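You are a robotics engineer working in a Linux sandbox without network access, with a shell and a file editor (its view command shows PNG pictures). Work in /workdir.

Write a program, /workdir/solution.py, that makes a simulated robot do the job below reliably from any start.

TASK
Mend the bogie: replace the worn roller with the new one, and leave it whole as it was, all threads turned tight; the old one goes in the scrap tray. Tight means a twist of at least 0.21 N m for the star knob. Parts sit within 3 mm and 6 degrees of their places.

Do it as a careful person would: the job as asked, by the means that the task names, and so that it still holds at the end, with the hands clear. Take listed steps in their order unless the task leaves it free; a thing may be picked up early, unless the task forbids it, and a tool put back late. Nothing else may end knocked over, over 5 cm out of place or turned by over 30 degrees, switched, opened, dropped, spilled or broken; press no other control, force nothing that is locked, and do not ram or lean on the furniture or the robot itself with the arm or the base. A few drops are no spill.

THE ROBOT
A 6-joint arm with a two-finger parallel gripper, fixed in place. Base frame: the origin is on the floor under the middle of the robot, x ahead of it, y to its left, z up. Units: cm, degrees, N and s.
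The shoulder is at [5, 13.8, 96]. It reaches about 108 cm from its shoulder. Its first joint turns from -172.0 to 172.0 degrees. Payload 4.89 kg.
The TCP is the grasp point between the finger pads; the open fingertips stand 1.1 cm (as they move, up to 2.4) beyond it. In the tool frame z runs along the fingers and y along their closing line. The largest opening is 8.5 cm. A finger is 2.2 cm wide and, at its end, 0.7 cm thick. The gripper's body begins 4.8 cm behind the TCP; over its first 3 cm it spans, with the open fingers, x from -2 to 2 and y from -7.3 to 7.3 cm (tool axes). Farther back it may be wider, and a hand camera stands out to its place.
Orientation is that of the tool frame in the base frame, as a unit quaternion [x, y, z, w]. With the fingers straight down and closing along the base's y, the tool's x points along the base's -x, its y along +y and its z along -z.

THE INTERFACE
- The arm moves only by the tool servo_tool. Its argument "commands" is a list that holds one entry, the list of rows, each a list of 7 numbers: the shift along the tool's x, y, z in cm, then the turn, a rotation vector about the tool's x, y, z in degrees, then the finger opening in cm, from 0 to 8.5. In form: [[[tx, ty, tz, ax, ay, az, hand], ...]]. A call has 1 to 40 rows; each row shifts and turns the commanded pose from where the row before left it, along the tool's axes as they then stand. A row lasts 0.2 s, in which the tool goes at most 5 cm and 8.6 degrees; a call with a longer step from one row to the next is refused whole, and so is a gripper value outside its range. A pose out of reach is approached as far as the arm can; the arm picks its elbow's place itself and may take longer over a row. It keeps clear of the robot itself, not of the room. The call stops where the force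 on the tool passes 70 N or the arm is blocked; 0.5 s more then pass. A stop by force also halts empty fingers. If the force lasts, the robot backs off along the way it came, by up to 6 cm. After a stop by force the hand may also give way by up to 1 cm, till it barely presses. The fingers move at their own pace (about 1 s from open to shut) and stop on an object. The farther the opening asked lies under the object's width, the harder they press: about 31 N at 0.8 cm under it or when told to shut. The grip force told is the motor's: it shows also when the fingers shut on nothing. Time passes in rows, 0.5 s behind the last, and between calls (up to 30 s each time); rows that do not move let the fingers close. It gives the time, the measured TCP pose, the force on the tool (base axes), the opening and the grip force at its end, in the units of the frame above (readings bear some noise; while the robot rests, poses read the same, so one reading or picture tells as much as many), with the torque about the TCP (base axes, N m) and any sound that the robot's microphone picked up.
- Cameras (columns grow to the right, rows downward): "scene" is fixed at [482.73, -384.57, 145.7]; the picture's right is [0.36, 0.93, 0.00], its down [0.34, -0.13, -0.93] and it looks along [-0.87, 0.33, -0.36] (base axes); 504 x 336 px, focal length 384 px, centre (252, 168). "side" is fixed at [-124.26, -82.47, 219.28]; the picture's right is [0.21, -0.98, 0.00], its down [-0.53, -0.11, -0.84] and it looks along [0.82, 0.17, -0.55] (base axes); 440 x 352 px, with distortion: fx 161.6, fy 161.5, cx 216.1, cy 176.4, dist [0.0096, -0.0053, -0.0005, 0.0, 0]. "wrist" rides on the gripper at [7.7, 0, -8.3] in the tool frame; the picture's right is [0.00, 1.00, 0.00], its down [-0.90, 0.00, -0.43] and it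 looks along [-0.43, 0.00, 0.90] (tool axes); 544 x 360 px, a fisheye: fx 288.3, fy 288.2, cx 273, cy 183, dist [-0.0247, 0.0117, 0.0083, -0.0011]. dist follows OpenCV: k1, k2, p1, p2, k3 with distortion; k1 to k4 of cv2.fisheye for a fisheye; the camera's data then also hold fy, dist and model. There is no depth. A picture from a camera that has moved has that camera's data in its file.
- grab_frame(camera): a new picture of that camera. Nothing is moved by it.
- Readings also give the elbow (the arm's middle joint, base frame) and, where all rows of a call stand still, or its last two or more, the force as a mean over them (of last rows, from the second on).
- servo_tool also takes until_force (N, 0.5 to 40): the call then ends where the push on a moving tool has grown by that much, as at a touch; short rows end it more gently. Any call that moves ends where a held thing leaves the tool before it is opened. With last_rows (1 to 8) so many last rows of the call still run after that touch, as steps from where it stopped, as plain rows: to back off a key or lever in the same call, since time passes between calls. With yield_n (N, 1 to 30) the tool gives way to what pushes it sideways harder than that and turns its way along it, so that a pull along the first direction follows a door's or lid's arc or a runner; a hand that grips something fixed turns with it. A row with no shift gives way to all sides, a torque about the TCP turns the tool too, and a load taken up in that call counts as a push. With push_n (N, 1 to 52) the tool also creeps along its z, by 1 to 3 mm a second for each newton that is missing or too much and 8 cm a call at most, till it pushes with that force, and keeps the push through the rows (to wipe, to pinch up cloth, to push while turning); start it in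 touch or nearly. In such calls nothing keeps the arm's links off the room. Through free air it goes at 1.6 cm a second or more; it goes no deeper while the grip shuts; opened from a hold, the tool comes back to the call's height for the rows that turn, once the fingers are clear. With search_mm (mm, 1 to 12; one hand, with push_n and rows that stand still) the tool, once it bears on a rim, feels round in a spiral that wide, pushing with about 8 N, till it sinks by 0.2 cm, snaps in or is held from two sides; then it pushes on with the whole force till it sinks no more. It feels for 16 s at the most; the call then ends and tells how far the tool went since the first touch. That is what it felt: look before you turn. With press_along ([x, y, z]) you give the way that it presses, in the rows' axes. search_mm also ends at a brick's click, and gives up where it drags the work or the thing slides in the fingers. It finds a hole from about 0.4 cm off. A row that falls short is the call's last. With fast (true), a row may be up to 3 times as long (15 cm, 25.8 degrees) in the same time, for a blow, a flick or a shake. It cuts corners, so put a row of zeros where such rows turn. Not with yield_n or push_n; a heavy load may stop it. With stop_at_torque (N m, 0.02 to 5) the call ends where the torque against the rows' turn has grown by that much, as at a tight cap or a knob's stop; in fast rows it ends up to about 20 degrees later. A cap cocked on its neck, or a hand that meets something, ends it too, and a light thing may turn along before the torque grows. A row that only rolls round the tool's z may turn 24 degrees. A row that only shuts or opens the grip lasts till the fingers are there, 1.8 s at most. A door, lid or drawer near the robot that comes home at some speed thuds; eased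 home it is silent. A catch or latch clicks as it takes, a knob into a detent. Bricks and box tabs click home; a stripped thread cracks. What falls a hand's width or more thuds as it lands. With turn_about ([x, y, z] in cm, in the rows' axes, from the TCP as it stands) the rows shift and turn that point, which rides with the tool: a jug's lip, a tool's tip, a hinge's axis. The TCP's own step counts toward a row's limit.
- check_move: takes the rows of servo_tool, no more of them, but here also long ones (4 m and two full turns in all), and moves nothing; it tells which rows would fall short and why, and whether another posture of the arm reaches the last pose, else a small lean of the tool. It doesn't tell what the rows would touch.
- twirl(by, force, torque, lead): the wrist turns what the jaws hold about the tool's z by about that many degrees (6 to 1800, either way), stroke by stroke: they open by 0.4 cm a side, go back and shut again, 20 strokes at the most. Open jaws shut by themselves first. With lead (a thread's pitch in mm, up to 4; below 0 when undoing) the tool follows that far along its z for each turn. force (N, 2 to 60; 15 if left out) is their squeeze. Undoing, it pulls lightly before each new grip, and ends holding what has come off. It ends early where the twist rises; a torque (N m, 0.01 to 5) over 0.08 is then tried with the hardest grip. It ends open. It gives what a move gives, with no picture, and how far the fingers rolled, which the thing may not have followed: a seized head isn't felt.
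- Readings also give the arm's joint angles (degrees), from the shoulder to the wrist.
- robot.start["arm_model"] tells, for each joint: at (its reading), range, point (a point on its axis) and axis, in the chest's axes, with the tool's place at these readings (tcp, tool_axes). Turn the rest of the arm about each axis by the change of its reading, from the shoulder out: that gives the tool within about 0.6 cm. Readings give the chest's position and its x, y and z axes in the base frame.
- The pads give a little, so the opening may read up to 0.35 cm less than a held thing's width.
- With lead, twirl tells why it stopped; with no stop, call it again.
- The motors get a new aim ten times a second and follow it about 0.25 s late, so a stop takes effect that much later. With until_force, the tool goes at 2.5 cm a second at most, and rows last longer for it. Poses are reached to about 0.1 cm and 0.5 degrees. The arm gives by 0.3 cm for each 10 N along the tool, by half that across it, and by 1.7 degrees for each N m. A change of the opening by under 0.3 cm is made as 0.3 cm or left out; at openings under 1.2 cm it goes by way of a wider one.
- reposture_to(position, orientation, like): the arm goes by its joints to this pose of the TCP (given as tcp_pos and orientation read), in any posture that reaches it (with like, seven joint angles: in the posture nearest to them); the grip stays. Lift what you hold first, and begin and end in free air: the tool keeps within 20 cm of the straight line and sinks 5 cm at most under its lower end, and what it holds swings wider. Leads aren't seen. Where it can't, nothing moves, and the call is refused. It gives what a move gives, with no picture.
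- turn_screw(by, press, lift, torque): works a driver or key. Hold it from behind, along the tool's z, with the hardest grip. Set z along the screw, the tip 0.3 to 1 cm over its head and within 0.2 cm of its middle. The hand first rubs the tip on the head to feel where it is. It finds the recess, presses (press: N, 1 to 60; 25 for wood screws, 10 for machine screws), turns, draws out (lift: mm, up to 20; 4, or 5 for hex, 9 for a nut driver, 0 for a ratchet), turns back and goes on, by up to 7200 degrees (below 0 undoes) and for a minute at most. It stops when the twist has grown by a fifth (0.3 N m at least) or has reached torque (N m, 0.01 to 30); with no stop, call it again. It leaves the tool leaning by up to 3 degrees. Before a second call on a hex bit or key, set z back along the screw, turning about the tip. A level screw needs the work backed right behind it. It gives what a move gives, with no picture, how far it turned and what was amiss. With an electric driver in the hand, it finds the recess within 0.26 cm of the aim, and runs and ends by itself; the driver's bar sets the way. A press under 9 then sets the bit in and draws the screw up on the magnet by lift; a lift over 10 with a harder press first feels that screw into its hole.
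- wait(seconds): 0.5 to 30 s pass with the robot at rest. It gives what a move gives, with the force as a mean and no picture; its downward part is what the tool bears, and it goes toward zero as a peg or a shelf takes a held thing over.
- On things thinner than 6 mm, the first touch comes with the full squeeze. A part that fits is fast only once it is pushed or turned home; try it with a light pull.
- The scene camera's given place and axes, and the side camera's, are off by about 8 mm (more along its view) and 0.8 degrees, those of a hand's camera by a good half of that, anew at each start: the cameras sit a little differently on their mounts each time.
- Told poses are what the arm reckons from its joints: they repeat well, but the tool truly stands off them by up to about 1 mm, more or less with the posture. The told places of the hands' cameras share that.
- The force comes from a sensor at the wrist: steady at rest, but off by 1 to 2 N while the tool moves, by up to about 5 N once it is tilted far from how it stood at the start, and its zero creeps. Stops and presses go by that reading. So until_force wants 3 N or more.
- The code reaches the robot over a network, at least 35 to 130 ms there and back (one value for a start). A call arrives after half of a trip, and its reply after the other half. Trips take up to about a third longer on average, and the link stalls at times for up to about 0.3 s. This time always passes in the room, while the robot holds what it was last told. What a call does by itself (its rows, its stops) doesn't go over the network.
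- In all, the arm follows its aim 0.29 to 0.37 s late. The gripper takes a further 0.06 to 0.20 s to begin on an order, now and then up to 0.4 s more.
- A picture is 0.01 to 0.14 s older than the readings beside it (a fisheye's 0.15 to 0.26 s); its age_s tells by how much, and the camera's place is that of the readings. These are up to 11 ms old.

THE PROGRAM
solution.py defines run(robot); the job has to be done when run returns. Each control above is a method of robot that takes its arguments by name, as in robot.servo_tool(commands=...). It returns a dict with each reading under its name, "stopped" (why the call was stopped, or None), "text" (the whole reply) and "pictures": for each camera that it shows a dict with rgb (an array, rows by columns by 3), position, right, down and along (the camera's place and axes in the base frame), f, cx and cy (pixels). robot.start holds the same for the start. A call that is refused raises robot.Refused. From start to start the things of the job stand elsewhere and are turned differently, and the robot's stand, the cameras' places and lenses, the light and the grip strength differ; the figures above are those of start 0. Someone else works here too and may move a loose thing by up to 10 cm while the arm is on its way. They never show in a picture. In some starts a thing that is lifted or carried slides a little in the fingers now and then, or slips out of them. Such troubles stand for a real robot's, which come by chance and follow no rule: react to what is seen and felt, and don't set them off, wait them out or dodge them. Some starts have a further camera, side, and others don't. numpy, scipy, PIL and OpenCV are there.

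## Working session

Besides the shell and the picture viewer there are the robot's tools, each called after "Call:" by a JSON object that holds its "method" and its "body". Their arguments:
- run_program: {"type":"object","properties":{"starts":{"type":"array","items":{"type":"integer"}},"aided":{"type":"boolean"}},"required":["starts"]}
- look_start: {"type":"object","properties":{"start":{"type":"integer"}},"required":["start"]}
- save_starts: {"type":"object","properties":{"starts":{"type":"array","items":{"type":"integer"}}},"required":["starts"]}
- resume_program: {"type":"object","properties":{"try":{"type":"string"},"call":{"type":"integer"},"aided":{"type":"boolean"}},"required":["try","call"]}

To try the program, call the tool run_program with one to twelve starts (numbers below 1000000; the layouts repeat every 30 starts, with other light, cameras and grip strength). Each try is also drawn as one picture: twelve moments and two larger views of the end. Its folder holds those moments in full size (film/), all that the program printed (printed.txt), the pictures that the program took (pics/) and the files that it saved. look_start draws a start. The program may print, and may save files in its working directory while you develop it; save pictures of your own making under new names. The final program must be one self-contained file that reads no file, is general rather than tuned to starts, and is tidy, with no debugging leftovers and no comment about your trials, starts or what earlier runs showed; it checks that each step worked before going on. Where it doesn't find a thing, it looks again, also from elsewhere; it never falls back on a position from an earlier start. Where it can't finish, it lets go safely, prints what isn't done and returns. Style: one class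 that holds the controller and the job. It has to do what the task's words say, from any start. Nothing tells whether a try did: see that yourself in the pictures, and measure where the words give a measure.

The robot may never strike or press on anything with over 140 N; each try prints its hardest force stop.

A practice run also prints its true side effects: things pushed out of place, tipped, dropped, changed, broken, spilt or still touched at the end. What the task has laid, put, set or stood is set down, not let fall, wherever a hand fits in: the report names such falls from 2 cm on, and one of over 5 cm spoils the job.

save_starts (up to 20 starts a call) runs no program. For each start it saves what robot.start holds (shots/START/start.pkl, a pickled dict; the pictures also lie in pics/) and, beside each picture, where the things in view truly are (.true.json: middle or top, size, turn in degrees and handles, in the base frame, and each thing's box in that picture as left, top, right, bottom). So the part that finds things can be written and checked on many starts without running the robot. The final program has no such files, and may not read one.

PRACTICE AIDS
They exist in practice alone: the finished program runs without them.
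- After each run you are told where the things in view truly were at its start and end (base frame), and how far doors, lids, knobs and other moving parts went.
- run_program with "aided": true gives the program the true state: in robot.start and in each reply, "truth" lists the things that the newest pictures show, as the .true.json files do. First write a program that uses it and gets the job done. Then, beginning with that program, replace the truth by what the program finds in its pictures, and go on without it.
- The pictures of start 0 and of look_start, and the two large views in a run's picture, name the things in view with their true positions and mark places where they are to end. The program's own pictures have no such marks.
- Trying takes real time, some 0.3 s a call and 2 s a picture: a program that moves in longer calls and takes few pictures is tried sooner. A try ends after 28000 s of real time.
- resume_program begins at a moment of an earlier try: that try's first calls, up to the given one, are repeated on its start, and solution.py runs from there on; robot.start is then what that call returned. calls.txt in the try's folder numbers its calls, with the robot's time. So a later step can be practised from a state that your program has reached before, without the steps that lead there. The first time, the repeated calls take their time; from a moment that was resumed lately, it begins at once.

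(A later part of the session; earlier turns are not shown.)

```bash
cd /workdir && cat -n main.py | sed -n 380,900p; cat devtail.py
```

```text
   380	        view = dict(self.robot.grab_frame(camera="wrist")["pictures"]["wrist"])
   381	        view["rgb"] = balance(view["rgb"])
   382	        view["hand"] = [self.tcp + self.rot.apply(solid) for solid in hand_solids(self.state["finger_gap"])]
   383	        view["load"] = []
   384	        if self.held:
   385	            kind = self.kind(self.held)
   386	            (length, width), top = kind["core"], kind["height"]
   387	            solid = (box((-length - 0.3, length + 0.3), (-width - 0.2, width + 0.2), (-0.4, top)) if length
   388	                     else drum(kind["radius"] + 0.2, -0.4, top))
   389	            place, rot = self.held_pose()
   390	            view["load"] = [place + rot.apply(solid)]
   391	        return view
   392	
   393	    def hidden(self, view, solids=()):
   394	        return shadow(view, [*view["hand"], *view["load"], *solids], self.mount)
   395	
   396	    def shades_at(self, view, points):
   397	        """The shades seen at points, and which of the points are in view."""
   398	        uv = project(view, points, self.mount)
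   399	        seen = visible(self.hidden(view), uv)
   400	        return {name: shade & seen for name, shade in shades(sample(view["rgb"], uv)).items()}, seen
   401	
   402	    def spot(self, view, name, near, half):
   403	        """Finds the best likeness of a thing standing on the bench. Gives score, place and yaw."""
   404	        kind = self.kind(name)
   405	        length, width = kind["core"]
   406	        step = 0.4 if half > 40 or width > 3 else 0.25 if length else 0.1
   407	        points = level_grid(np.array([*near[:2], self.bench + kind["height"]]), half + length, step)
   408	        shade, seen = self.shades_at(view, points)
   409	        prior = -0.001 * np.linalg.norm((points - near)[..., :2], axis=-1) * (half <= 40)
   410	        for other, thing in self.things.items():
   411	            if other not in (name, "tray") and self.on_bench(other) and (other == "base" or not length):
   412	                prior[box_distance(points, thing["place"], thing["yaw"], self.kind(other)["core"]) < 1] = -1
   413	        stencil = level_grid(np.zeros(3), np.hypot(length, width) + max(band[2] for band in kind["bands"]), step)
   414	        best = (0.0, near, 0.0)
   415	        for yaw in range(0, 180, 10 if half > 40 else 5) if length else [0]:
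   416	            distance = box_distance(stencil, np.zeros(3), yaw, kind["core"])
   417	            score = 1.0
   418	            for colour, inner, outer in kind["bands"]:
   419	                band = ((distance >= inner) & (distance <= outer)).astype(np.float32)
   420	                alike, in_view = (cv2.filter2D(layer.astype(np.float32), -1, band / band.sum(),
   421	                                               borderType=cv2.BORDER_CONSTANT) for layer in (shade[colour], seen))
   422	                score = score * np.maximum(alike, 0) / (0.3 + 0.7 * in_view)
   423	            score = score ** (1 / len(kind["bands"])) + prior
   424	            at = np.unravel_index(np.argmax(score), score.shape)
   425	            if score[at] > best[0]:
   426	                best = (float(score[at]), points[at] - kind["height"] * UP, yaw)
   427	        return best
   428	
   429	    def sight(self, view, name, half=14):
   430	        """Updates a thing's place on the bench from a view. True if it is seen there."""
   431	        thing, kind = self.things[name], self.kind(name)
   432	        score, place, yaw = self.spot(view, name, thing["place"], half)
   433	        if score < 0.72:
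   434	            return False
   435	        yaw = thing["yaw"] + wrap(yaw - thing["yaw"], 180) if kind["core"][0] else thing["yaw"]
   436	        if "edges" in kind:
   437	            stack = [place + spin(yaw).apply(solid) for solid in STACK] if name == "base" else []
   438	            place, rot, _, share = fit([(view, kind["edges"], self.hidden(view, stack))], place, spin(yaw),
   439	                                       [1, 1, 0, 0, 0, 4 * bool(kind["core"][0])], self.mount)
   440	            if share < 0.4:
   441	                return False
   442	            yaw += wrap(bearing(rot.apply([1, 0, 0])) - yaw)
   443	        thing.update(place=place, yaw=yaw)
   444	        return True
   445	
   446	    def locate(self, name, yaw, opening=None):
   447	        """Finds a thing on the bench from right above it, looking round if it is not where it was."""
   448	        thing = self.things[name]
   449	        centre, outward = thing["place"], bearing(thing["place"])
   450	        stations = [(centre, yaw, TRAVEL, 14), (centre, yaw, 26, 24), (centre, outward + 100, 22, 24),
   451	                    (centre, outward - 100, 22, 24)]
   452	        stations += [(radius * heading(outward + turn), outward + turn, 28, 40)
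   453	                     for radius in (60, 42) for turn in (0, -30, 30)]
   454	        for place, view_yaw, height, half in stations:
   455	            self.travel(place, view_yaw, height, opening if height == TRAVEL or self.held else 8.5)
   456	            for _ in range(3):
   457	                if not self.sight(self.look(), name, half):
   458	                    break
   459	                if np.linalg.norm((thing["place"] - self.tcp)[:2]) < 2 and self.tcp[2] < self.bench + TRAVEL + 1:
   460	                    return
   461	                self.travel(thing["place"], yaw, opening=opening)
   462	        raise RuntimeError(f"the {name} is nowhere to be seen")
   463	
   464	    def track_base(self, view):
   465	        """Refits the base, which stands loose. True if it is about where it was."""
   466	        base = self.things["base"]
   467	        place, rot = base["place"], spin(base["yaw"])
   468	        hidden = self.hidden(view, [place + rot.apply(solid) for solid in STACK])
   469	        place, rot, _, share = fit([(view, KINDS["base"]["edges"], hidden)], place, rot,
   470	                                   [1, 1, 0, 0, 0, 3], self.mount, span=8)
   471	        if share < 0.8:
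   472	            return False
   473	        base.update(place=place, yaw=base["yaw"] + wrap(bearing(rot.apply([1, 0, 0])) - base["yaw"]))
   474	        return True
   475	
   476	    def hover(self, name, turn, height, opening=None):
   477	        """Brings the hand over a part's seat, refits the base and gives the view from there.
   478	
   479	        turn is the hand's yaw against the bogie's, or a function of the seat that gives the yaw."""
   480	        for _ in range(4):
   481	            seat = self.seat(name)
   482	            yaw = turn(seat) if callable(turn) else self.things["base"]["yaw"] + turn
   483	            if np.linalg.norm((seat - self.tcp)[:2]) > 1 or abs(wrap(yaw - self.yaw)) > 20:
   484	                self.travel(seat, yaw, opening=opening)
   485	            self.go(np.array([*seat[:2], self.bench + height]), self.usable_yaw(yaw, seat), opening=opening, still=2)
   486	            view = self.look()
   487	            if not self.track_base(view):
   488	                self.find_base()
   489	            elif np.linalg.norm(self.seat(name) - seat) < 0.6:
   490	                return view
   491	        raise RuntimeError("the bogie can't be made out")
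   492	
   493	    def find_base(self):
   494	        base = self.things["base"]
   495	        centre = base["place"]
   496	        for turn in (0, 90, -90):
   497	            self.travel(centre, bearing(centre) + turn, 26)
   498	            if self.sight(self.look(), "base", 20):
   499	                return
   500	        raise RuntimeError("the bogie is nowhere to be seen")
   501	
   502	    def seat(self, name):
   503	        base = self.things["base"]
   504	        return base["place"] + self.things[name]["post"] * POST_X * heading(base["yaw"]) + self.kind(name)["seat"] * UP
   505	
   506	    # ---- Getting to know the bench ----
   507	
   508	    def survey(self):
   509	        """Looks round from above until the bogie, the new roller and the tray are found."""
   510	        wanted = {"base": "base", "tray": "tray", "new roller": "roller"}
   511	        self.things = {name: dict(kind=kind, place=None, yaw=0.0, mounted=False) for name, kind in wanted.items()}
   512	        best = dict.fromkeys(wanted, (0.0, None, 0.0))
   513	        points = level_grid(self.bench * UP, MAP_HALF, MAP_STEP)
   514	        self.mat = np.zeros(points.shape[:2], bool)
   515	        self.go(np.array([*self.tcp[:2], max(self.tcp[2], self.bench + 34)]), opening=8.5)
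   516	        first = (38, 64, 90) if bearing(self.tcp) < 64 else (90, 64, 38)
   517	        stations = [(54, turn) for turn in first] + [(68, turn) for turn in (105, 80, 55, 30)]
   518	        stations += [(42, turn) for turn in (10, 40, 70, 100, 130)]
   519	        for count, (radius, turn) in enumerate(stations, 1):
   520	            self.travel(radius * heading(turn), turn, 36)
   521	            view = self.look()
   522	            self.mat |= self.shades_at(view, points)[0]["mat"]
   523	            for name in wanted:
   524	                best[name] = max(best[name], self.spot(view, name, (radius + 12) * heading(turn), 45),
   525	                                 key=lambda find: find[0])
   526	            if count >= len(first) and min(find[0] for find in best.values()) > 0.75:
   527	                break
   528	        for name, (score, place, yaw) in best.items():
   529	            if score < 0.65:
   530	                raise RuntimeError(f"the {name} is nowhere to be seen")
   531	            self.things[name].update(place=place, yaw=yaw)
   532	        self.mat |= np.linalg.norm((points - best["new roller"][1])[..., :2], axis=-1) < 6
   533	        self.mat = ndimage.median_filter(self.mat, 3)
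   534	
   535	    def on_bench(self, name):
   536	        return name != self.held and self.things[name]["place"] is not None and not self.things[name]["mounted"]
   537	
   538	    def clearance(self, points, ignore=None):
   539	        """Distance from points to the nearest thing on the bench, or to its edge."""
   540	        cell = (np.moveaxis(points[..., 1::-1], -1, 0) + MAP_HALF) / MAP_STEP
   541	        room = MAP_STEP * ndimage.map_coordinates(ndimage.distance_transform_edt(self.mat), cell, order=1)
   542	        for name, thing in self.things.items():
   543	            if name != ignore and self.on_bench(name):
   544	                kind = self.kind(name)
   545	                distance = box_distance(points, thing["place"], thing["yaw"], kind["core"]) - kind["radius"]
   546	                room = np.minimum(room, distance + (0 if name in ("base", "tray") else 3.5))
   547	        return room
   548	
   549	    def free_place(self, yaw=0.0, half_length=0.0):
   550	        """A roomy place near the bogie for something of that half length."""
   551	        base = self.things["base"]["place"]
   552	        points = level_grid(base, 45, 1.0)
   553	        room = np.min([self.clearance(points + side * half_length * heading(yaw)) for side in (-1, 0, 1)], axis=0)
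   554	        radius = np.linalg.norm(points[..., :2], axis=-1)
   555	        cost = (np.linalg.norm(points - base, axis=-1) + 8 * np.maximum(10 - room, 0)
   556	                + 3 * np.maximum(np.abs(radius - 64) - 17, 0))
   557	        at = np.unravel_index(np.argmin(cost), cost.shape)
   558	        if room[at] < 6:
   559	            raise RuntimeError("there is no room on the bench")
   560	        return points[at]
   561	
   562	    def over_free_place(self, yaw, half_length=0.0):
   563	        """Brings the hand over a free place and sees that it is bare."""
   564	        for _ in range(5):
   565	            place = self.free_place(yaw, half_length)
   566	            self.travel(place - 3 * heading(yaw), yaw)
   567	            points = level_grid(place, half_length + 4, 0.25)
   568	            shade, _ = self.shades_at(self.look(), points)
   569	            taken = ndimage.binary_opening(shade["thing"], iterations=2)
   570	            taken &= box_distance(points, place, yaw, (half_length, 0)) < 4
   571	            if not taken.any():
   572	                return place
   573	            cells = np.round((points[taken][:, 1::-1] + MAP_HALF) / MAP_STEP).astype(int)
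   574	            self.mat[tuple(cells.T)] = False
   575	        raise RuntimeError("there is no bare place on the bench")
   576	
   577	    def touch_bench(self):
   578	        place = self.over_free_place(self.yaw)
   579	        tip = tip_length(2.4)
   580	        self.go(place + (tip + 4) * UP, opening=2.4)
   581	        if not self.feel(self.bench + tip - 4, 0.3):
   582	            raise RuntimeError("the bench is not where it seemed to be")
   583	        self.go(self.tcp + 0.5 * UP)
   584	        self.feel(self.tcp[2] - 1.5, 0.1, 4)
   585	        self.bench = self.tcp[2] - tip
   586	        for thing in self.things.values():
   587	            thing["place"][2] = self.bench
   588	
   589	    def calibrate(self):
   590	        """Fits the camera's mount and the bogie's pose to views from four sides; finds the worn end."""
   591	        base = self.things["base"]
   592	        for _ in range(3):
   593	            views = []
   594	            turns = [(135, 24), (45, 18), (-45, 18), (-135, 24)]
   595	            for turn, height in turns if self.yaw > self.rest_yaw(base["place"]) else turns[::-1]:
   596	                yaw = self.rest_yaw(base["place"]) + turn
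   597	                aside = heading(yaw + 90)
   598	                self.travel(base["place"] - 5 * np.sign(aside @ base["place"]) * aside, yaw, height, 8.5)
   599	                views.append(self.look())
   600	                if len(views) == 1 and not self.sight(views[0], "base", 12):
   601	                    break
   602	            else:
   603	                place, rot, mount = base["place"], spin(base["yaw"]), np.zeros(6)
   604	                for span in (12, 3):
   605	                    stack = [place + rot.apply(solid) for solid in STACK]
   606	                    sights = [(view, KNOB_DISCS, shadow(view, view["hand"], mount)) for view in views]
   607	                    sights += [(view, KINDS["base"]["edges"], shadow(view, view["hand"] + stack, mount))
   608	                               for view in views]
   609	                    place, rot, mount, share = fit(sights, place, rot, [2, 2, 0, 0, 0, 5], mount,
   610	                                                   [0.5, 0.5, 0.5, 0.01, 0.01, 0.01], span)
   611	                if share > 0.92:
   612	                    self.mount = mount
   613	                    base.update(place=place, yaw=bearing(rot.apply([1, 0, 0])))
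   614	                    return self.find_worn_end(views)
   615	            self.find_base()
   616	        raise RuntimeError("the bogie can't be measured")
   617	
   618	    def find_worn_end(self, views):
   619	        """Turns the base's yaw so that it points to the roller that isn't orange."""
< truncated lines 241-303 >
...    self.things[name].update(place=np.array([*place[:2], self.bench]), yaw=bearing(rot.apply([1, 0, 0])))
   683	
   684	    def reach_for(self, name, place, yaw):
   685	        """Brings the open fingers down round a part."""
   686	        kind = self.kind(name)
   687	        z = place[2] + kind["grip"] + tip_length(kind["width"])
   688	        yaw = self.usable_yaw(yaw, place)
   689	        above = np.array([*place[:2], z + kind["height"] - kind["grip"] + 0.4])
   690	        self.go(np.array([*place[:2], max(self.tcp[2], above[2])]), yaw, opening=kind["width"] + 1.7)
   691	        self.settle(above, yaw, within=0.07)
   692	        if self.feel(z, 0.4) and self.tcp[2] > z + 0.2:
   693	            raise RuntimeError("the fingers met something on the way down")
   694	
   695	    def close_on(self, name, bottom):
   696	        self.grip(self.kind(name)["width"] - 1.1)
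   697	        if not self.gripping(name):
   698	            raise RuntimeError("the fingers did not close on it")
   699	        self.note_hold(name, bottom)
   700	
   701	    def grasp_yaw(self, name):
   702	        """The yaw that leaves the fingers, the knuckles and the camera most room round a loose part."""
   703	        thing, kind = self.things[name], self.kind(name)
   704	        place, rest = thing["place"], self.rest_yaw(thing["place"])
   705	        if kind["core"][0]:
   706	            yaws = rest + wrap(thing["yaw"] - rest + np.array([0, 180]))
   707	            return yaws[0] if abs(yaws[0] - rest) < WRIST_END else yaws[1]
   708	        yaws = rest + np.arange(-150, 151, 10)
   709	        finger = kind["width"] / 2 + 1.4
   710	        probes = np.array([[0, finger, 0], [0, -finger, 0], [0, 6, 0], [0, -6, 0], [-8, 0, 0]])
   711	        room = self.clearance(np.array([place + spin(yaw).apply(probes) for yaw in yaws]), name)
   712	        merit = np.minimum(room, [5, 5, 3, 3, 4]) @ [3, 3, 1, 1, 1] - 0.003 * np.abs(yaws - self.yaw)
   713	        return yaws[np.argmax(merit)]
   714	
   715	    def pick_up(self, name):
   716	        """Takes a part from the bench."""
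   717	        self.locate(name, self.grasp_yaw(name), self.kind(name)["width"] + 1.7)
   718	        self.reach_for(name, self.things[name]["place"], self.grasp_yaw(name))
   719	        self.close_on(name, self.bench)
   720	        self.rise()
   721	
   722	    def set_down(self, place, yaw):
   723	        """Lowers the held part until it rests at a place, and lets go."""
   724	        above = place + (self.hold["offset"][2] + 5) * UP
   725	        self.go(np.array([*place[:2], self.tcp[2]]), self.usable_yaw(yaw, place))
   726	        self.go(above)
   727	        low = place[2] + self.hold["offset"][2]
   728	        self.feel(low + 1.2, 0.5) or self.feel(low - 0.6, 0.15, 4)
   729	        if self.tcp[2] > low + 1.4:
   730	            raise RuntimeError("something is in the way")
   731	        self.release()
   732	        self.rise()
   733	
   734	    def park(self, name):
   735	        half_length = self.kind(name)["core"][0]
   736	        yaw = self.yaw if half_length else self.rest_yaw(self.tcp) + np.clip(self.yaw - self.rest_yaw(self.tcp), -120, 120)
   737	        self.set_down(self.over_free_place(yaw, half_length), yaw)
   738	
   739	    # ---- Taking apart ----
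   740	
   741	    def work_turn(self, name):
   742	        """The hand's yaw against the bogie's for a part: along the bogie, within the wrist's range."""
   743	        base = self.things["base"]
   744	        inward = abs(wrap(base["yaw"] + 180 - self.rest_yaw(base["place"])))
   745	        return 180 if name != "plate" or inward < 90 else 0
   746	
   747	    def lift_off(self, name):
   748	        """Draws a loose part up off its post."""
   749	        kind = self.kind(name)
   750	        turn = self.work_turn(name)
   751	        self.hover(name, turn, 13, kind["width"] + 1.7)
   752	        seat = self.seat(name)
   753	        self.reach_for(name, seat, self.things["base"]["yaw"] + turn)
   754	        self.close_on(name, seat[2])
   755	        clear = self.bench + STUD_TOP + 0.8 + self.hold["offset"][2]
   756	        if self.feel(clear, 0.5, 12):
   757	            raise RuntimeError("it sticks on its post")
   758	        self.things[name]["mounted"] = False
   759	
   760	    def threaded(self):
   761	        """Pulls lightly at the knob in the fingers. True if its thread holds it."""
   762	        return self.feel(self.tcp[2] + 0.5, 0.1, 5)
   763	
   764	    def unscrew(self, name):
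   765	        """Undoes a knob stroke by stroke, and ends holding it."""
   766	        kind = self.kind(name)
   767	        wide, tight = kind["width"] + 1.0, kind["width"] - 1.0
   768	
   769	        def start_yaw(seat):
   770	            return self.rest_yaw(seat) - WRIST_END
   771	
   772	        self.hover(name, start_yaw, 14, kind["width"] + 1.7)
   773	        seat = self.seat(name)
   774	        self.reach_for(name, seat, start_yaw(seat))
   775	        centre = np.array([*seat[:2], self.tcp[2]])
   776	        for stroke in range(1, 13):
   777	            self.twist(-2 * WRIST_END, 24, tight)
   778	            if not self.gripping(name):
   779	                raise RuntimeError("the fingers did not close on it")
   780	            raised = stroke * LEAD * WRIST_END / 180
   781	            if raised > 0.6 * (STUD_TOP - kind["seat"]) and not self.threaded():
   782	                self.held = name
   783	                self.things[name]["mounted"] = False
   784	                self.hold = dict(offset=(kind["grip"] + tip_length(kind["width"])) * UP, turn=fingers_down(0))
   785	                return self.rise()
   786	            self.go(centre + raised * UP, start_yaw(seat), opening=wide)
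   787	        raise RuntimeError("it does not come off")
   788	
   789	    def scrap(self, name):
   790	        """Sets the worn roller down in the tray."""
   791	        tray = self.things["tray"]
   792	        outward = bearing(tray["place"])
   793	        for turn in (0, 60, -60):
   794	            self.travel(tray["place"] - 4 * heading(outward), outward + turn, 27)
   795	            if self.sight(self.look(), "tray", 16):
   796	                break
   797	        else:
   798	            raise RuntimeError("the tray is nowhere to be seen")
   799	        along, across = heading(tray["yaw"]), heading(tray["yaw"] + 90)
   800	        place = tray["place"] + 0.4 * UP
   801	        if self.reaching_lean(place + TRAVEL * UP).any():
   802	            place -= 1.2 * along * np.sign(along @ place) + 1.2 * across * np.sign(across @ place)
   803	        rest = self.rest_yaw(place)
   804	        self.set_down(place, rest + wrap(tray["yaw"] + 90 - rest, 180))
   805	
   806	    # ---- Putting together ----
   807	
   808	    def line_up(self, name, turn):
   809	        """Brings the held part right over its post, just clear of the stud."""
   810	        height = STUD_TOP + 0.9 + self.hold["offset"][2]
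   811	        view = self.hover(name, turn, height)
   812	        if not self.check_hold(view):
   813	            raise RuntimeError("it has shifted in the fingers")
   814	        place, rot = self.held_pose()
   815	        yaw = self.yaw
   816	        if name == "plate":
   817	            yaw += wrap(self.things["base"]["yaw"] - bearing(rot.apply([1, 0, 0])), 180)
   818	        offset = fingers_down(yaw).apply(self.hold["offset"])
   819	        self.settle(np.array([*self.seat(name)[:2], self.bench + STUD_TOP + 0.5]) - offset, yaw, within=0.04)
   820	
   821	    def put_on(self, name):
   822	        """Slides the held part down its post to its seat."""
   823	        for _ in range(3):
   824	            self.line_up(name, self.work_turn(name))
   825	            home = self.seat(name)[2] + self.hold["offset"][2]
   826	            self.feel(home - 0.4, 0.2, 6)
   827	            for _ in range(2):
   828	                if self.tcp[2] > home + 0.2:
   829	                    self.servo([np.zeros(6)] * 2, push_n=10, search_mm=3)
   830	            if self.tcp[2] < home + 0.2:
   831	                self.release()
   832	                self.things[name]["mounted"] = True
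   833	                return
   834	            self.feel(self.bench + STUD_TOP + 0.9 + self.hold["offset"][2], 0.5, 25)
   835	        raise RuntimeError("it does not go onto its post")
   836	
   837	    def start_thread(self, name):
   838	        """Sets the held knob on its stud and turns it till the thread holds it. Gives the turn made."""
   839	        def start_yaw(seat):
   840	            return self.rest_yaw(seat) + WRIST_END
   841	
   842	        for attempt in range(4):
   843	            self.line_up(name, start_yaw)
   844	            if abs(self.hold["offset"][0]) > 0.15:
   845	                raise RuntimeError("it sits off the middle of the fingers")
   846	            self.feel(self.bench + STUD_TOP - 0.5 + self.hold["offset"][2], 0.12, 4)
   847	            if attempt:
   848	                self.servo([np.zeros(6)] * 2, push_n=5, search_mm=2)
   849	            self.twist(2 * WRIST_END, 20, push_n=3, stop_at_torque=0.15)
   850	            if self.threaded():
   851	                return
   852	            self.feel(self.tcp[2] + 0.8, 0.4)
   853	        raise RuntimeError("its thread does not take")
   854	
   855	    def screw_on(self, name):
   856	        kind = self.kind(name)
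   857	        wide, tight = kind["width"] + 1.0, kind["width"] - 1.0
   858	        self.start_thread(name)
   859	        self.held = None
   860	        self.things[name]["mounted"] = True
   861	        seat = self.seat(name)
   862	        centre = seat + (kind["grip"] + tip_length(kind["width"])) * UP
   863	        left = STUD_TOP - kind["seat"] - 0.2
   864	        for _ in range(12):
   865	            self.go(centre + max(left, 0) * UP, self.rest_yaw(seat) + WRIST_END, opening=wide)
   866	            left -= LEAD * WRIST_END / 180
   867	            if self.twist(2 * WRIST_END, 24 if left > 0.15 else 10, tight, stop_at_torque=0.12):
   868	                break
   869	        else:
   870	            raise RuntimeError("it does not run home")
   871	        self.tighten(name, centre)
   872	
   873	    def tighten(self, name, centre):
   874	        """Turns a knob on in small steps, reading the twist at rest, till it is tight."""
   875	        width = self.kind(name)["width"]
   876	        rest = self.rest_yaw(centre)
   877	        self.go(centre, max(self.yaw, rest - 60), opening=width + 1.0, still=2)
   878	        zero = self.state["torque"][2]
   879	        twist = 0.0
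   880	        for _ in range(30):
   881	            self.servo([[0, 0, 0, 0, 0, 5 if twist < 0.18 else 2.5], np.zeros(6)], width - 1.5)
   882	            twist = max(twist, self.state["torque"][2] - zero)
   883	            if twist >= TWIST_AIM:
   884	                break
   885	        self.grip(width + 1.6)
   886	        if twist < TWIST_LEAST:
   887	            raise RuntimeError(f"it took a twist of only {twist:.2f} N m")
   888	        print(f"{name} tightened to {twist:.2f} N m")
   889	
   890	    # ---- The job ----
   891	
   892	    def take(self, name):
   893	        if not self.things[name]["mounted"]:
   894	            self.pick_up(name)
   895	        elif self.things[name]["kind"] == "knob":
   896	            self.unscrew(name)
   897	        else:
   898	            self.lift_off(name)
   899	
   900	    def let_go(self):


# ======== development wrapper ========
import pickle as _pk, sys as _sys, time as _time, traceback as _tb
_LOG = open('log.txt', 'w')
def _log(*a):
    _LOG.write(' '.join(str(np.round(x, 3).tolist()) if isinstance(x, (np.ndarray, float, np.floating)) else str(x) for x in a) + '\n'); _LOG.flush()
def _where():
    f = _sys._getframe(2); n = []
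    while f:
        if isinstance(f.f_locals.get('self'), Mender) and f.f_code.co_name not in ('servo', 'mend', 'transfer', 'take', 'wrapped'): n.append(f.f_code.co_name)
        f = f.f_back
    return '<'.join(n[:4])
class _Proxy:
    def __init__(s, r):
        s.r = r; s.start = r.start; s.Refused = r.Refused; s.n = 0; s.k = 0; s.m = None
    def __getattr__(s, name):
        fn = getattr(s.r, name)
        def call(**kw):
            o = fn(**kw); s.n += 1
            if name == 'grab_frame':
                m = s.m; s.k += 1
                _pk.dump(dict(pictures=o['pictures'], truth=o.get('truth'), reading={k: v for k, v in m.state.items() if k not in ('pictures', 'truth')},
                              me={k: v for k, v in m.__dict__.items() if k in ('opening', 'mount', 'bench', 'things', 'held', 'hold')}), open('v%03d.pkl' % s.k, 'wb'))
                _log(s.n, 'PIC v%03d' % s.k, _where())
                if o.get('truth'):
                    _log('      truth', '; '.join('%s %s y%d t%d' % (t['name'], t['centre'], t['yaw'], t['tilt']) for t in o['truth'] if 'tilt' in t and t['name'] not in ('leaflet', 'oil can') and np.hypot(*(np.array(t['centre'][:2]) - m.tcp[:2])) < 7))
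            elif 'tcp_pos' in o:
                z = Rot.from_quat(o['orientation']).apply([0, 0, 1])
                _log(s.n, 't', o['time'], _where(), {k: v for k, v in kw.items() if k not in ('commands', 'fast')} or '', 'p', o['tcp_pos'], 'tilt', np.round(np.degrees(z[:2]), 1), 'j6', o['joint angles'][-1], 'F', o['contact_force'], 'Tz', o['torque'][2], 'gap', o['finger_gap'], 'gf', o['gripper_force'], (o['stopped'] or '')[:150], o.get('sound') or '')
                if 'search_mm' in kw: _log('     ', o['text'].split('chest axes')[-1][50:].replace('\n', ' | '))
            return o
        return call
_fit = fit
def fit(sights, place, rot, slack, mount, *a, **k):
    r = _fit(sights, place, rot, slack, mount, *a, **k)
    _log('      fit', _sys._getframe(1).f_code.co_name, 'at', r[0], 'moved', rot.inv().apply(r[0] - place), 'turn', np.round((rot.inv() * r[1]).as_rotvec(degrees=True), 2), 'share %.2f' % r[3])
    return r
def _wrap(name, after):
    fn = getattr(Mender, name)
    def wrapped(self, *a, **k):
        r = fn(self, *a, **k); after(self, a, r); return r
    setattr(Mender, name, wrapped)
_wrap('spot', lambda s, a, r: _log('      spot', a[1], '%.2f' % r[0], r[1], r[2]))
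_wrap('note_hold', lambda s, a, r: _log('      hold', s.hold['offset'], 'seen', s.hold['seen_offset']))
_wrap('check_hold', lambda s, a, r: _log('      check_hold', r, s.hold['offset'], np.round((s.hold['turn'] * s.hold['taken_turn'].inv()).as_rotvec(degrees=True), 1)))
_wrap('calibrate', lambda s, a, r: (_log('      mount', s.mount, 'bench', s.bench, s.things['base']), _pk.dump(s.mat, open('mat.pkl', 'wb'))))
_print = print
def print(*a):
    _print(*a); _log('PRINT', *a)
def run(robot):
    p = _Proxy(robot); m = Mender(p); p.m = m; t0 = _time.time()
    try:
        m.mend()
    except Exception:
        _log(_tb.format_exc()); _print(_tb.format_exc()[-600:])
    _print('sim', m.state['time'], 'real %.0f' % (_time.time() - t0))
```

```bash
cd /workdir && cat -n main.py | sed -n 618,684p; cat -n main.py | sed -n 898,1000p; cat dev/off.py; cat lg.sh; ls runs | tail -8
```

```text
   618	    def find_worn_end(self, views):
   619	        """Turns the base's yaw so that it points to the roller that isn't orange."""
   620	        base = self.things["base"]
   621	        orange = []
   622	        for side in (1, -1):
   623	            tread = base["place"] + side * POST_X * heading(base["yaw"]) + ring(2.5, 5, 60)[None, :, :3]
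   624	            orange.append(np.mean([self.shades_at(view, tread)[0]["orange"].mean() for view in views]))
   625	        if max(orange) < 0.1 or min(orange) > 0.5 * max(orange):
   626	            raise RuntimeError("the worn roller can't be told from the good one")
   627	        if orange[0] > orange[1]:
   628	            base["yaw"] += 180
   629	        for name, kind, post in (("first knob", "knob", -1), ("second knob", "knob", 1), ("plate", "plate", 0),
   630	                                 ("spacer", "spacer", 1), ("worn roller", "worn", 1)):
   631	            self.things[name] = dict(kind=kind, place=None, yaw=base["yaw"], post=post, mounted=True)
   632	        self.things["new roller"]["post"] = 1
   633	
   634	    # ---- Holding ----
   635	
   636	    def held_pose(self):
   637	        return self.tcp + self.rot.apply(self.hold["offset"]), self.rot * self.hold["turn"]
   638	
   639	    def fit_held(self, view, place, rot, span):
   640	        """Fits the held part freely. Gives its pose in the tool frame and the share of edges that fit."""
   641	        kind = self.kind(self.held)
   642	        sights = [(view, kind["edges"], shadow(view, view["hand"], self.mount))]
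   643	        for reach in (span, 3):
   644	            place, rot, _, share = fit(sights, place, rot, [1, 0.3, 1, 1, 10, 2 * bool(kind["core"][0])],
   645	                                       self.mount, span=reach)
   646	        return self.rot.inv().apply(place - self.tcp), self.rot.inv() * rot, share
   647	
   648	    def note_hold(self, name, bottom):
   649	        """Measures how a part lies in the fingers while it still rests level at a known height."""
   650	        kind = self.kind(name)
   651	        view = self.look()
   652	        place, rot = np.array([*self.tcp[:2], bottom]), spin(self.yaw)
   653	        place, rot, _, share = fit([(view, kind["edges"], shadow(view, view["hand"], self.mount))], place, rot,
   654	                                   [0.5, 0.3, 0, 0, 0, 2 * bool(kind["core"][0])], self.mount, span=8)
   655	        self.held = name
   656	        offset, turn = self.rot.inv().apply(place - self.tcp), self.rot.inv() * rot
   657	        seen_offset, seen_turn, _ = self.fit_held(view, place, rot, 3)
   658	        self.hold = dict(offset=offset, turn=turn, taken_offset=offset, taken_turn=turn,
   659	                         seen_offset=seen_offset, seen_turn=seen_turn)
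   660	
   661	    def check_hold(self, view):
   662	        """Follows a part that has slid in the fingers. True if it still lies well enough to be fitted."""
   663	        hold, kind = self.hold, self.kind(self.held)
   664	        offset, turn, share = self.fit_held(view, *self.held_pose(), 14)
   665	        if share < 0.4:
   666	            return False
   667	        slide, tilt = offset - hold["seen_offset"], turn * hold["seen_turn"].inv()
   668	        tilt_angle = np.degrees(tilt.magnitude())
   669	        if np.linalg.norm(slide) > 0.12 or tilt_angle > 2.5:
   670	            hold.update(offset=hold["taken_offset"] + slide, turn=tilt * hold["taken_turn"])
   671	        return tilt_angle < 4 and slide[2] < 0.6 * (kind["height"] - kind["grip"])
   672	
   673	    def lose(self):
   674	        """Notes that the held part has left the fingers about here."""
   675	        self.things[self.held].update(place=np.array([*self.tcp[:2], self.bench]), mounted=False)
   676	        self.held = None
   677	
   678	    def release(self):
   679	        name, (place, rot) = self.held, self.held_pose()
   680	        self.held = None
   681	        self.grip(self.kind(name)["width"] + 1.6)
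   682	        self.things[name].update(place=np.array([*place[:2], self.bench]), yaw=bearing(rot.apply([1, 0, 0])))
   683	
   684	    def reach_for(self, name, place, yaw):
   898	            self.lift_off(name)
   899	
   900	    def let_go(self):
   901	        """Leaves the hand empty and clear of the bench, with a held part set down."""
   902	        if self.held and self.things[self.held]["mounted"]:
   903	            self.feel(self.seat(self.held)[2] + self.hold["offset"][2], 0.3, 6)
   904	            self.release()
   905	        elif self.held:
   906	            self.rise()
   907	            self.park(self.held)
   908	        self.grip(max(self.opening, min(self.state["finger_gap"] + 1.5, 8.5)))
   909	        self.rise()
   910	
   911	    def transfer(self, name, deliver):
   912	        """Takes a part and delivers it; after a mishap it is found and taken anew."""
   913	        for _ in range(5):
   914	            try:
   915	                self.take(name)
   916	                return deliver(name)
   917	            except RuntimeError as trouble:
   918	                print(f"{name}: {trouble}")
   919	                self.let_go()
   920	        raise RuntimeError(f"the {name} can't be handled")
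   921	
   922	    def mend(self):
   923	        steps = [("take off the first knob", "first knob", self.park),
   924	                 ("take off the second knob", "second knob", self.park),
   925	                 ("take off the plate", "plate", self.park),
   926	                 ("take off the spacer", "spacer", self.park),
   927	                 ("scrap the worn roller", "worn roller", self.scrap),
   928	                 ("fit the new roller", "new roller", self.put_on),
   929	                 ("fit the spacer", "spacer", self.put_on),
   930	                 ("fit the plate", "plate", self.put_on),
   931	                 ("screw on the second knob", "second knob", self.screw_on),
   932	                 ("screw on the first knob", "first knob", self.screw_on)]
   933	        try:
   934	            self.survey()
   935	            self.touch_bench()
   936	            self.calibrate()
   937	            while steps:
   938	                self.transfer(*steps[0][1:])
   939	                steps.pop(0)
   940	            self.rise()
   941	            self.go(self.tcp + 10 * UP)
   942	            print("The bogie is mended.")
   943	        except (RuntimeError, self.robot.Refused) as trouble:
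   944	            print(f"Stopped: {trouble}. Not done: {'; '.join(step[0] for step in steps)}.")
   945	
   946	
   947	def run(robot):
   948	    Mender(robot).mend()
import sys,pickle,glob,os,time
sys.path.insert(0,'/workdir')
from main import *
import main
np.set_printoptions(precision=3,suppress=True,linewidth=200)
class Fake:
    def __init__(s,o): s.o=o; s.start=o['reading']
    def grab_frame(s,camera): return s.o
def at(f,**kw):
    o=pickle.load(open(f,'rb')); m=Mender(Fake(o)); m.__dict__.update(o.get('me',{})); m.__dict__.update(kw); m.truth=o.get('truth'); return m,m.look()
def show(ims,cols,out='/workdir/pics/m.png'):
    ims=[np.clip(i,0,255).astype(np.uint8)[...,::-1] for i in ims]
    while len(ims)%cols: ims.append(np.zeros_like(ims[0]))
    cv2.imwrite(out,np.vstack([np.hstack(ims[i:i+cols]) for i in range(0,len(ims),cols)]))
#!/bin/bash
# lg.sh dir from to
awk -v a=$2 -v b=$3 '/^[0-9]+ /{n=$1} n>=a&&n<=b' runs/$1/log.txt | cut -c1-${4:-230}
010_start53
010_start57
011_start12
011_start4
012_start30
012_start33
012_start34
012_start42
```

```bash
cd /workdir && ./lg.sh runs/012_start30 170 215 220
```

```text
awk: fatal: cannot open file `runs/runs/012_start30/log.txt' for reading: No such file or directory
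```

```bash
cd /workdir && ./lg.sh 012_start30 168 215 220; cat runs/012_start30/printed.txt | head -40
```

```text
168 t 317.0 go<travel<hover<line_up  p [40.39, 68.26, 89.08] tilt [0.3, 0.2] j6 -148.9 F [0.2, -0.4, -0.3] Tz 0.0 gap 2.38 gf 32.5  
169 t 318.3 go<hover<line_up<put_on  p [40.49, 68.28, 85.71] tilt [0.0, -0.2] j6 -149.0 F [0.2, -0.5, -0.1] Tz 0.0 gap 2.38 gf 33.3  
170 PIC v027 look<hover<line_up<put_on
      truth bogie base [35.7, 66.6, 78.1] y23 t0; bronze spacer [40.6, 68.3, 83.7] y4 t0; roller [40.0, 68.4, 77.8] y-172 t0
      fit track_base at [35.636, 66.662, 74.067] moved [-0.47, 0.295, 0.0] turn [0.0, 0.0, 0.92] share 1.00
      fit fit_held at [40.423, 68.275, 83.056] moved [0.077, -0.022, -0.131] turn [-0.7, 0.72, -0.0] share 0.78
      fit fit_held at [40.416, 68.274, 83.048] moved [0.007, -0.001, -0.008] turn [-0.34, -0.2, -0.0] share 0.77
      check_hold True [0.015, -0.01, 2.523] [0.0, 0.0, 0.0]
171 t 319.4 go<settle<line_up<put_on  p [39.89, 68.49, 85.24] tilt [0.2, -0.2] j6 -148.5 F [0.7, -0.1, -0.2] Tz 0.0 gap 2.38 gf 33.7  
172 t 320.2 go<settle<line_up<put_on  p [39.91, 68.48, 85.24] tilt [-0.3, 0.4] j6 -148.7 F [0.7, 0.1, 0.8] Tz 0.0 gap 2.38 gf 33.6  
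173 t 321.1 go<settle<line_up<put_on  p [39.74, 68.42, 85.33] tilt [0.1, -0.3] j6 -148.5 F [0.1, 0.1, -0.2] Tz 0.01 gap 2.38 gf 33.4  
174 t 322.0 go<settle<line_up<put_on  p [39.86, 68.39, 85.32] tilt [0.2, 0.3] j6 -148.6 F [0.1, -1.3, -0.3] Tz 0.0 gap 2.38 gf 33.4  
175 t 322.9 go<settle<line_up<put_on  p [39.86, 68.5, 85.32] tilt [0.2, -0.3] j6 -148.5 F [0.3, -0.8, 0.5] Tz 0.0 gap 2.38 gf 33.4  
176 t 323.8 go<settle<line_up<put_on  p [39.88, 68.47, 85.22] tilt [-0.3, 0.4] j6 -148.7 F [0.2, 0.1, 0.0] Tz -0.01 gap 2.38 gf 34.0  
177 t 328.4 feel<put_on {'until_force': 6} p [39.89, 68.42, 81.9] tilt [-0.3, 0.3] j6 -148.8 F [-0.1, -0.6, 0.1] Tz 0.01 gap 2.38 gf 33.8 stopped in row 19: the force on the tool changed by as much as was asked; the comm
178 t 329.6 grip<release<put_on  p [39.89, 68.42, 81.9] tilt [-0.3, 0.3] j6 -148.8 F [0.3, -0.7, -0.1] Tz 0.01 gap 4.03 gf 0.1  
179 t 330.7 go<rise<travel<locate  p [39.87, 68.39, 89.09] tilt [0.2, 0.2] j6 -148.6 F [0.3, -0.7, 0.6] Tz -0.03 gap 4.03 gf 0.0  
180 t 333.8 go<travel<locate<pick_up  p [27.11, 47.64, 89.1] tilt [0.0, -0.1] j6 29.5 F [-0.1, 0.1, -0.4] Tz 0.01 gap 5.35 gf 0.1  
181 PIC v028 look<locate<pick_up
      truth bridge plate [27.3, 47.5, 74.4] y22 t0
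      spot plate 1.00 [27.181, 47.53, 74.067] 20
      fit sight at [27.149, 47.51, 74.067] moved [-0.036, -0.008, 0.0] turn [0.0, 0.0, 1.91] share 0.99
182 t 335.7 go<reach_for<pick_up  p [27.1, 47.53, 89.09] tilt [0.0, -0.1] j6 29.4 F [0.5, -0.5, 0.3] Tz 0.01 gap 5.35 gf 0.2  
183 t 336.9 go<settle<reach_for<pick_up  p [27.11, 47.51, 77.54] tilt [-0.2, -0.0] j6 29.2 F [0.2, -0.7, 0.3] Tz -0.02 gap 5.35 gf 0.1  
184 t 338.2 feel<reach_for<pick_up {'until_force': 5} p [27.11, 47.53, 76.51] tilt [-0.1, 0.1] j6 29.2 F [0.2, -0.1, 0.0] Tz 0.01 gap 5.35 gf 0.1  
185 t 339.5 grip<close_on<pick_up  p [27.11, 47.53, 76.51] tilt [-0.1, 0.1] j6 29.2 F [0.0, -0.4, 0.0] Tz 0.01 gap 2.57 gf 0.1  
PRINT plate: the fingers did not close on it
186 t 340.8 grip<let_go  p [27.11, 47.53, 76.51] tilt [-0.1, 0.1] j6 29.2 F [0.2, -0.3, 0.3] Tz 0.01 gap 4.03 gf 0.1  
187 t 342.1 go<rise<let_go  p [27.1, 47.5, 89.01] tilt [-0.0, 0.2] j6 29.2 F [0.2, 0.1, -0.4] Tz -0.01 gap 4.03 gf 0.0  
188 t 343.9 go<travel<locate<pick_up  p [27.22, 47.48, 89.13] tilt [-0.1, 0.1] j6 29.1 F [0.6, 0.2, 0.9] Tz 0.0 gap 5.35 gf 0.1  
189 PIC v029 look<locate<pick_up
      truth bridge plate [24.6, 53.2, 74.4] y21 t0
      spot plate 0.97 [24.399, 53.01, 74.067] 25
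      fit sight at [24.478, 53.174, 74.067] moved [0.141, 0.115, 0.0] turn [0.0, 0.0, -3.25] share 0.79
190 t 346.4 go<travel<locate<pick_up  p [24.43, 53.25, 88.96] tilt [-0.1, -0.2] j6 34.9 F [0.0, -0.2, 0.4] Tz 0.0 gap 5.35 gf 0.0  
191 PIC v030 look<locate<pick_up
      truth bridge plate [24.6, 53.2, 74.4] y21 t0
      spot plate 1.00 [24.478, 53.174, 74.067] 20
      fit sight at [24.528, 53.186, 74.067] moved [0.051, -0.005, 0.0] turn [0.0, 0.0, 1.57] share 0.97
192 t 348.2 go<reach_for<pick_up  p [24.55, 53.13, 88.98] tilt [-0.1, -0.2] j6 35.2 F [-0.2, -0.3, 0.0] Tz -0.01 gap 5.35 gf 0.1  
193 t 349.5 go<settle<reach_for<pick_up  p [24.59, 53.2, 77.57] tilt [0.3, 0.2] j6 35.7 F [-0.2, -0.8, 0.6] Tz 0.01 gap 5.35 gf 0.2  
194 t 350.8 feel<reach_for<pick_up {'until_force': 5} p [24.6, 53.21, 76.39] tilt [0.3, 0.2] j6 35.7 F [0.3, -0.4, 0.4] Tz 0.01 gap 5.35 gf 0.1  
195 t 352.2 grip<close_on<pick_up  p [24.6, 53.21, 76.4] tilt [0.3, 0.2] j6 35.8 F [-0.7, -2.3, 5.3] Tz 0.12 gap 3.6 gf 34.8  
196 PIC v031 look<note_hold<close_on<pick_up
      truth bridge plate [24.6, 53.2, 74.4] y21 t0
      fit note_hold at [24.514, 53.181, 74.067] moved [-0.091, 0.004, 0.0] turn [0.0, 0.0, 0.26] share 0.85
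      fit fit_held at [24.532, 53.19, 73.979] moved [0.02, 0.002, -0.088] turn [0.04, -0.6, -0.05] share 0.88
      fit fit_held at [24.532, 53.19, 73.979] moved [0.0, 0.0, -0.0] turn [0.02, -0.0, -0.0] share 0.88
      hold [0.105, 0.002, 2.332] seen [0.086, 0.004, 2.42]
197 t 353.7 go<rise<pick_up  p [24.52, 53.19, 89.08] tilt [-0.3, -0.1] j6 35.6 F [-0.2, -0.8, -2.8] Tz -0.02 gap 3.6 gf 34.5  
198 t 355.6 go<travel<hover<line_up  p [35.73, 66.66, 89.09] tilt [0.2, -0.1] j6 32.6 F [0.0, -0.1, -2.6] Tz -0.01 gap 3.6 gf 35.1  
199 t 356.8 go<hover<line_up<put_on  p [35.57, 66.73, 85.56] tilt [-0.2, 0.2] j6 32.1 F [0.5, 0.1, -2.8] Tz 0.01 gap 3.6 gf 35.1  
200 PIC v032 look<hover<line_up<put_on
      truth bogie base [35.7, 66.6, 78.1] y23 t0; bronze spacer [31.5, 64.9, 79.8] y23 t0; roller [31.5, 64.9, 77.8] y23 t0; roller [40.0, 68.4, 77.8] y-172 t0; bridge plate [35.6, 66.7, 83.5] y23 t1
      fit track_base at [35.63, 66.683, 74.067] moved [0.003, 0.022, 0.0] turn [0.0, 0.0, -0.01] share 1.00
      fit fit_held at [35.518, 66.77, 83.112] moved [0.077, 0.044, -0.115] turn [0.25, -0.25, 0.18] share 0.79
      fit fit_held at [35.52, 66.771, 83.108] moved [0.002, 0.001, -0.004] turn [0.1, -0.02, -0.01] share 0.81
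      check_hold True [0.105, 0.002, 2.332] [0.0, 0.0, 0.0]
201 t 358.0 go<settle<line_up<put_on  p [35.75, 66.69, 85.06] tilt [0.3, 0.1] j6 32.6 F [0.7, -0.3, -2.9] Tz 0.01 gap 3.6 gf 34.3  
202 t 361.4 feel<put_on {'until_force': 6} p [35.8, 66.69, 82.89] tilt [0.3, 0.1] j6 32.6 F [0.1, 0.0, -1.7] Tz 0.02 gap 3.6 gf 34.5 stopped in row 13: the force on the tool changed by as much as was asked; the commanded
203 t 362.7 grip<release<put_on  p [35.8, 66.69, 82.89] tilt [0.3, 0.1] j6 32.6 F [0.6, -0.3, 0.3] Tz -0.01 gap 5.25 gf 0.0  
204 t 363.8 go<rise<travel<locate  p [35.8, 66.71, 89.1] tilt [-0.3, -0.3] j6 32.5 F [-0.4, -0.6, 0.0] Tz 0.0 gap 5.25 gf 0.1  
205 t 365.9 go<travel<locate<pick_up  p [24.23, 76.64, 89.04] tilt [0.3, 0.1] j6 40.4 F [0.0, -0.7, -0.2] Tz 0.01 gap 4.95 gf 0.0  
206 PIC v033 look<locate<pick_up
      truth star knob [24.3, 76.6, 74.8] y127 t0
      spot second knob 0.99 [24.235, 76.6, 74.067] 0
      fit sight at [24.194, 76.619, 74.067] moved [0.043, -0.014, 0.0] turn [0.0, 0.0, 0.0] share 1.00
207 t 366.9 go<reach_for<pick_up  p [24.23, 76.64, 89.05] tilt [-0.3, 0.3] j6 39.8 F [0.2, -0.5, 0.3] Tz -0.01 gap 4.95 gf 0.0  
208 t 368.2 go<settle<reach_for<pick_up  p [24.21, 76.56, 78.28] tilt [0.1, -0.1] j6 40.0 F [0.8, -0.8, 0.1] Tz 0.01 gap 4.95 gf 0.2  
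209 t 369.7 feel<reach_for<pick_up {'until_force': 5} p [24.17, 76.54, 76.66] tilt [0.1, -0.1] j6 40.0 F [-0.2, -0.2, 0.4] Tz 0.0 gap 4.95 gf 0.0  
210 t 371.2 grip<close_on<pick_up  p [24.17, 76.54, 76.68] tilt [0.1, -0.1] j6 40.0 F [-0.3, -0.4, 0.9] Tz 0.0 gap 3.2 gf 29.9  
211 PIC v034 look<note_hold<close_on<pick_up
      truth star knob [24.3, 76.6, 74.8] y128 t1
      fit note_hold at [24.262, 76.617, 74.067] moved [0.116, 0.027, 0.0] turn [0.0, 0.0, 0.0] share 1.00
      fit fit_held at [24.496, 76.723, 73.857] moved [0.257, -0.011, -0.211] turn [-0.29, -3.49, 0.0] share 1.00
      fit fit_held at [24.503, 76.721, 73.852] moved [0.005, -0.005, -0.005] turn [-0.18, -0.06, 0.0] share 1.00
      hold [-0.113, 0.033, 2.613] seen [-0.375, 0.018, 2.828]
212 t 372.6 go<rise<pick_up  p [24.17, 76.56, 89.08] tilt [0.1, -0.1] j6 40.0 F [-0.3, -0.5, -0.4] Tz -0.01 gap 3.2 gf 29.5  
213 t 375.3 go<travel<hover<line_up  p [39.91, 68.51, 89.05] tilt [-0.1, 0.1] j6 -164.9 F [-0.6, 0.3, -0.5] Tz 0.0 gap 3.2 gf 29.1  
214 t 376.6 go<hover<line_up<start_thread  p [39.82, 68.45, 85.82] tilt [0.2, -0.2] j6 -165.1 F [-0.2, 0.0, 0.1] Tz 0.0 gap 3.2 gf 29.7  
215 PIC v035 look<hover<line_up<start_thread
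      truth bogie base [35.7, 66.6, 78.1] y23 t0; roller [40.0, 68.4, 77.8] y-172 t0; bridge plate [35.8, 66.7, 80.9] y23 t0; star knob [39.9, 68.4, 83.9] y-40 t0
      fit track_base at [35.606, 66.66, 74.067] moved [-0.031, -0.012, 0.0] turn [0.0, 0.0, -0.1] share 1.00
      fit fit_held at [39.577, 68.311, 83.012] moved [0.166, -0.09, -0.194] turn [-0.25, -2.18, 0.0] share 1.00
      fit fit_held at [39.569, 68.31, 83.007] moved [0.006, -0.004, -0.006] turn [-0.16, -0.07, 0.0] share 1.00
      check_hold True [-0.023, -0.045, 2.597] [-0.1, 1.3, -0.0]
plate: the fingers did not close on it
second knob tightened to 0.32 N m
first knob: the first knob is nowhere to be seen
first knob: the first knob is nowhere to be seen
first knob: the first knob is nowhere to be seen
first knob: the first knob is nowhere to be seen
first knob: the first knob is nowhere to be seen
Stopped: the first knob can't be handled. Not done: screw on the first knob.
sim 781.5 real 1684
```

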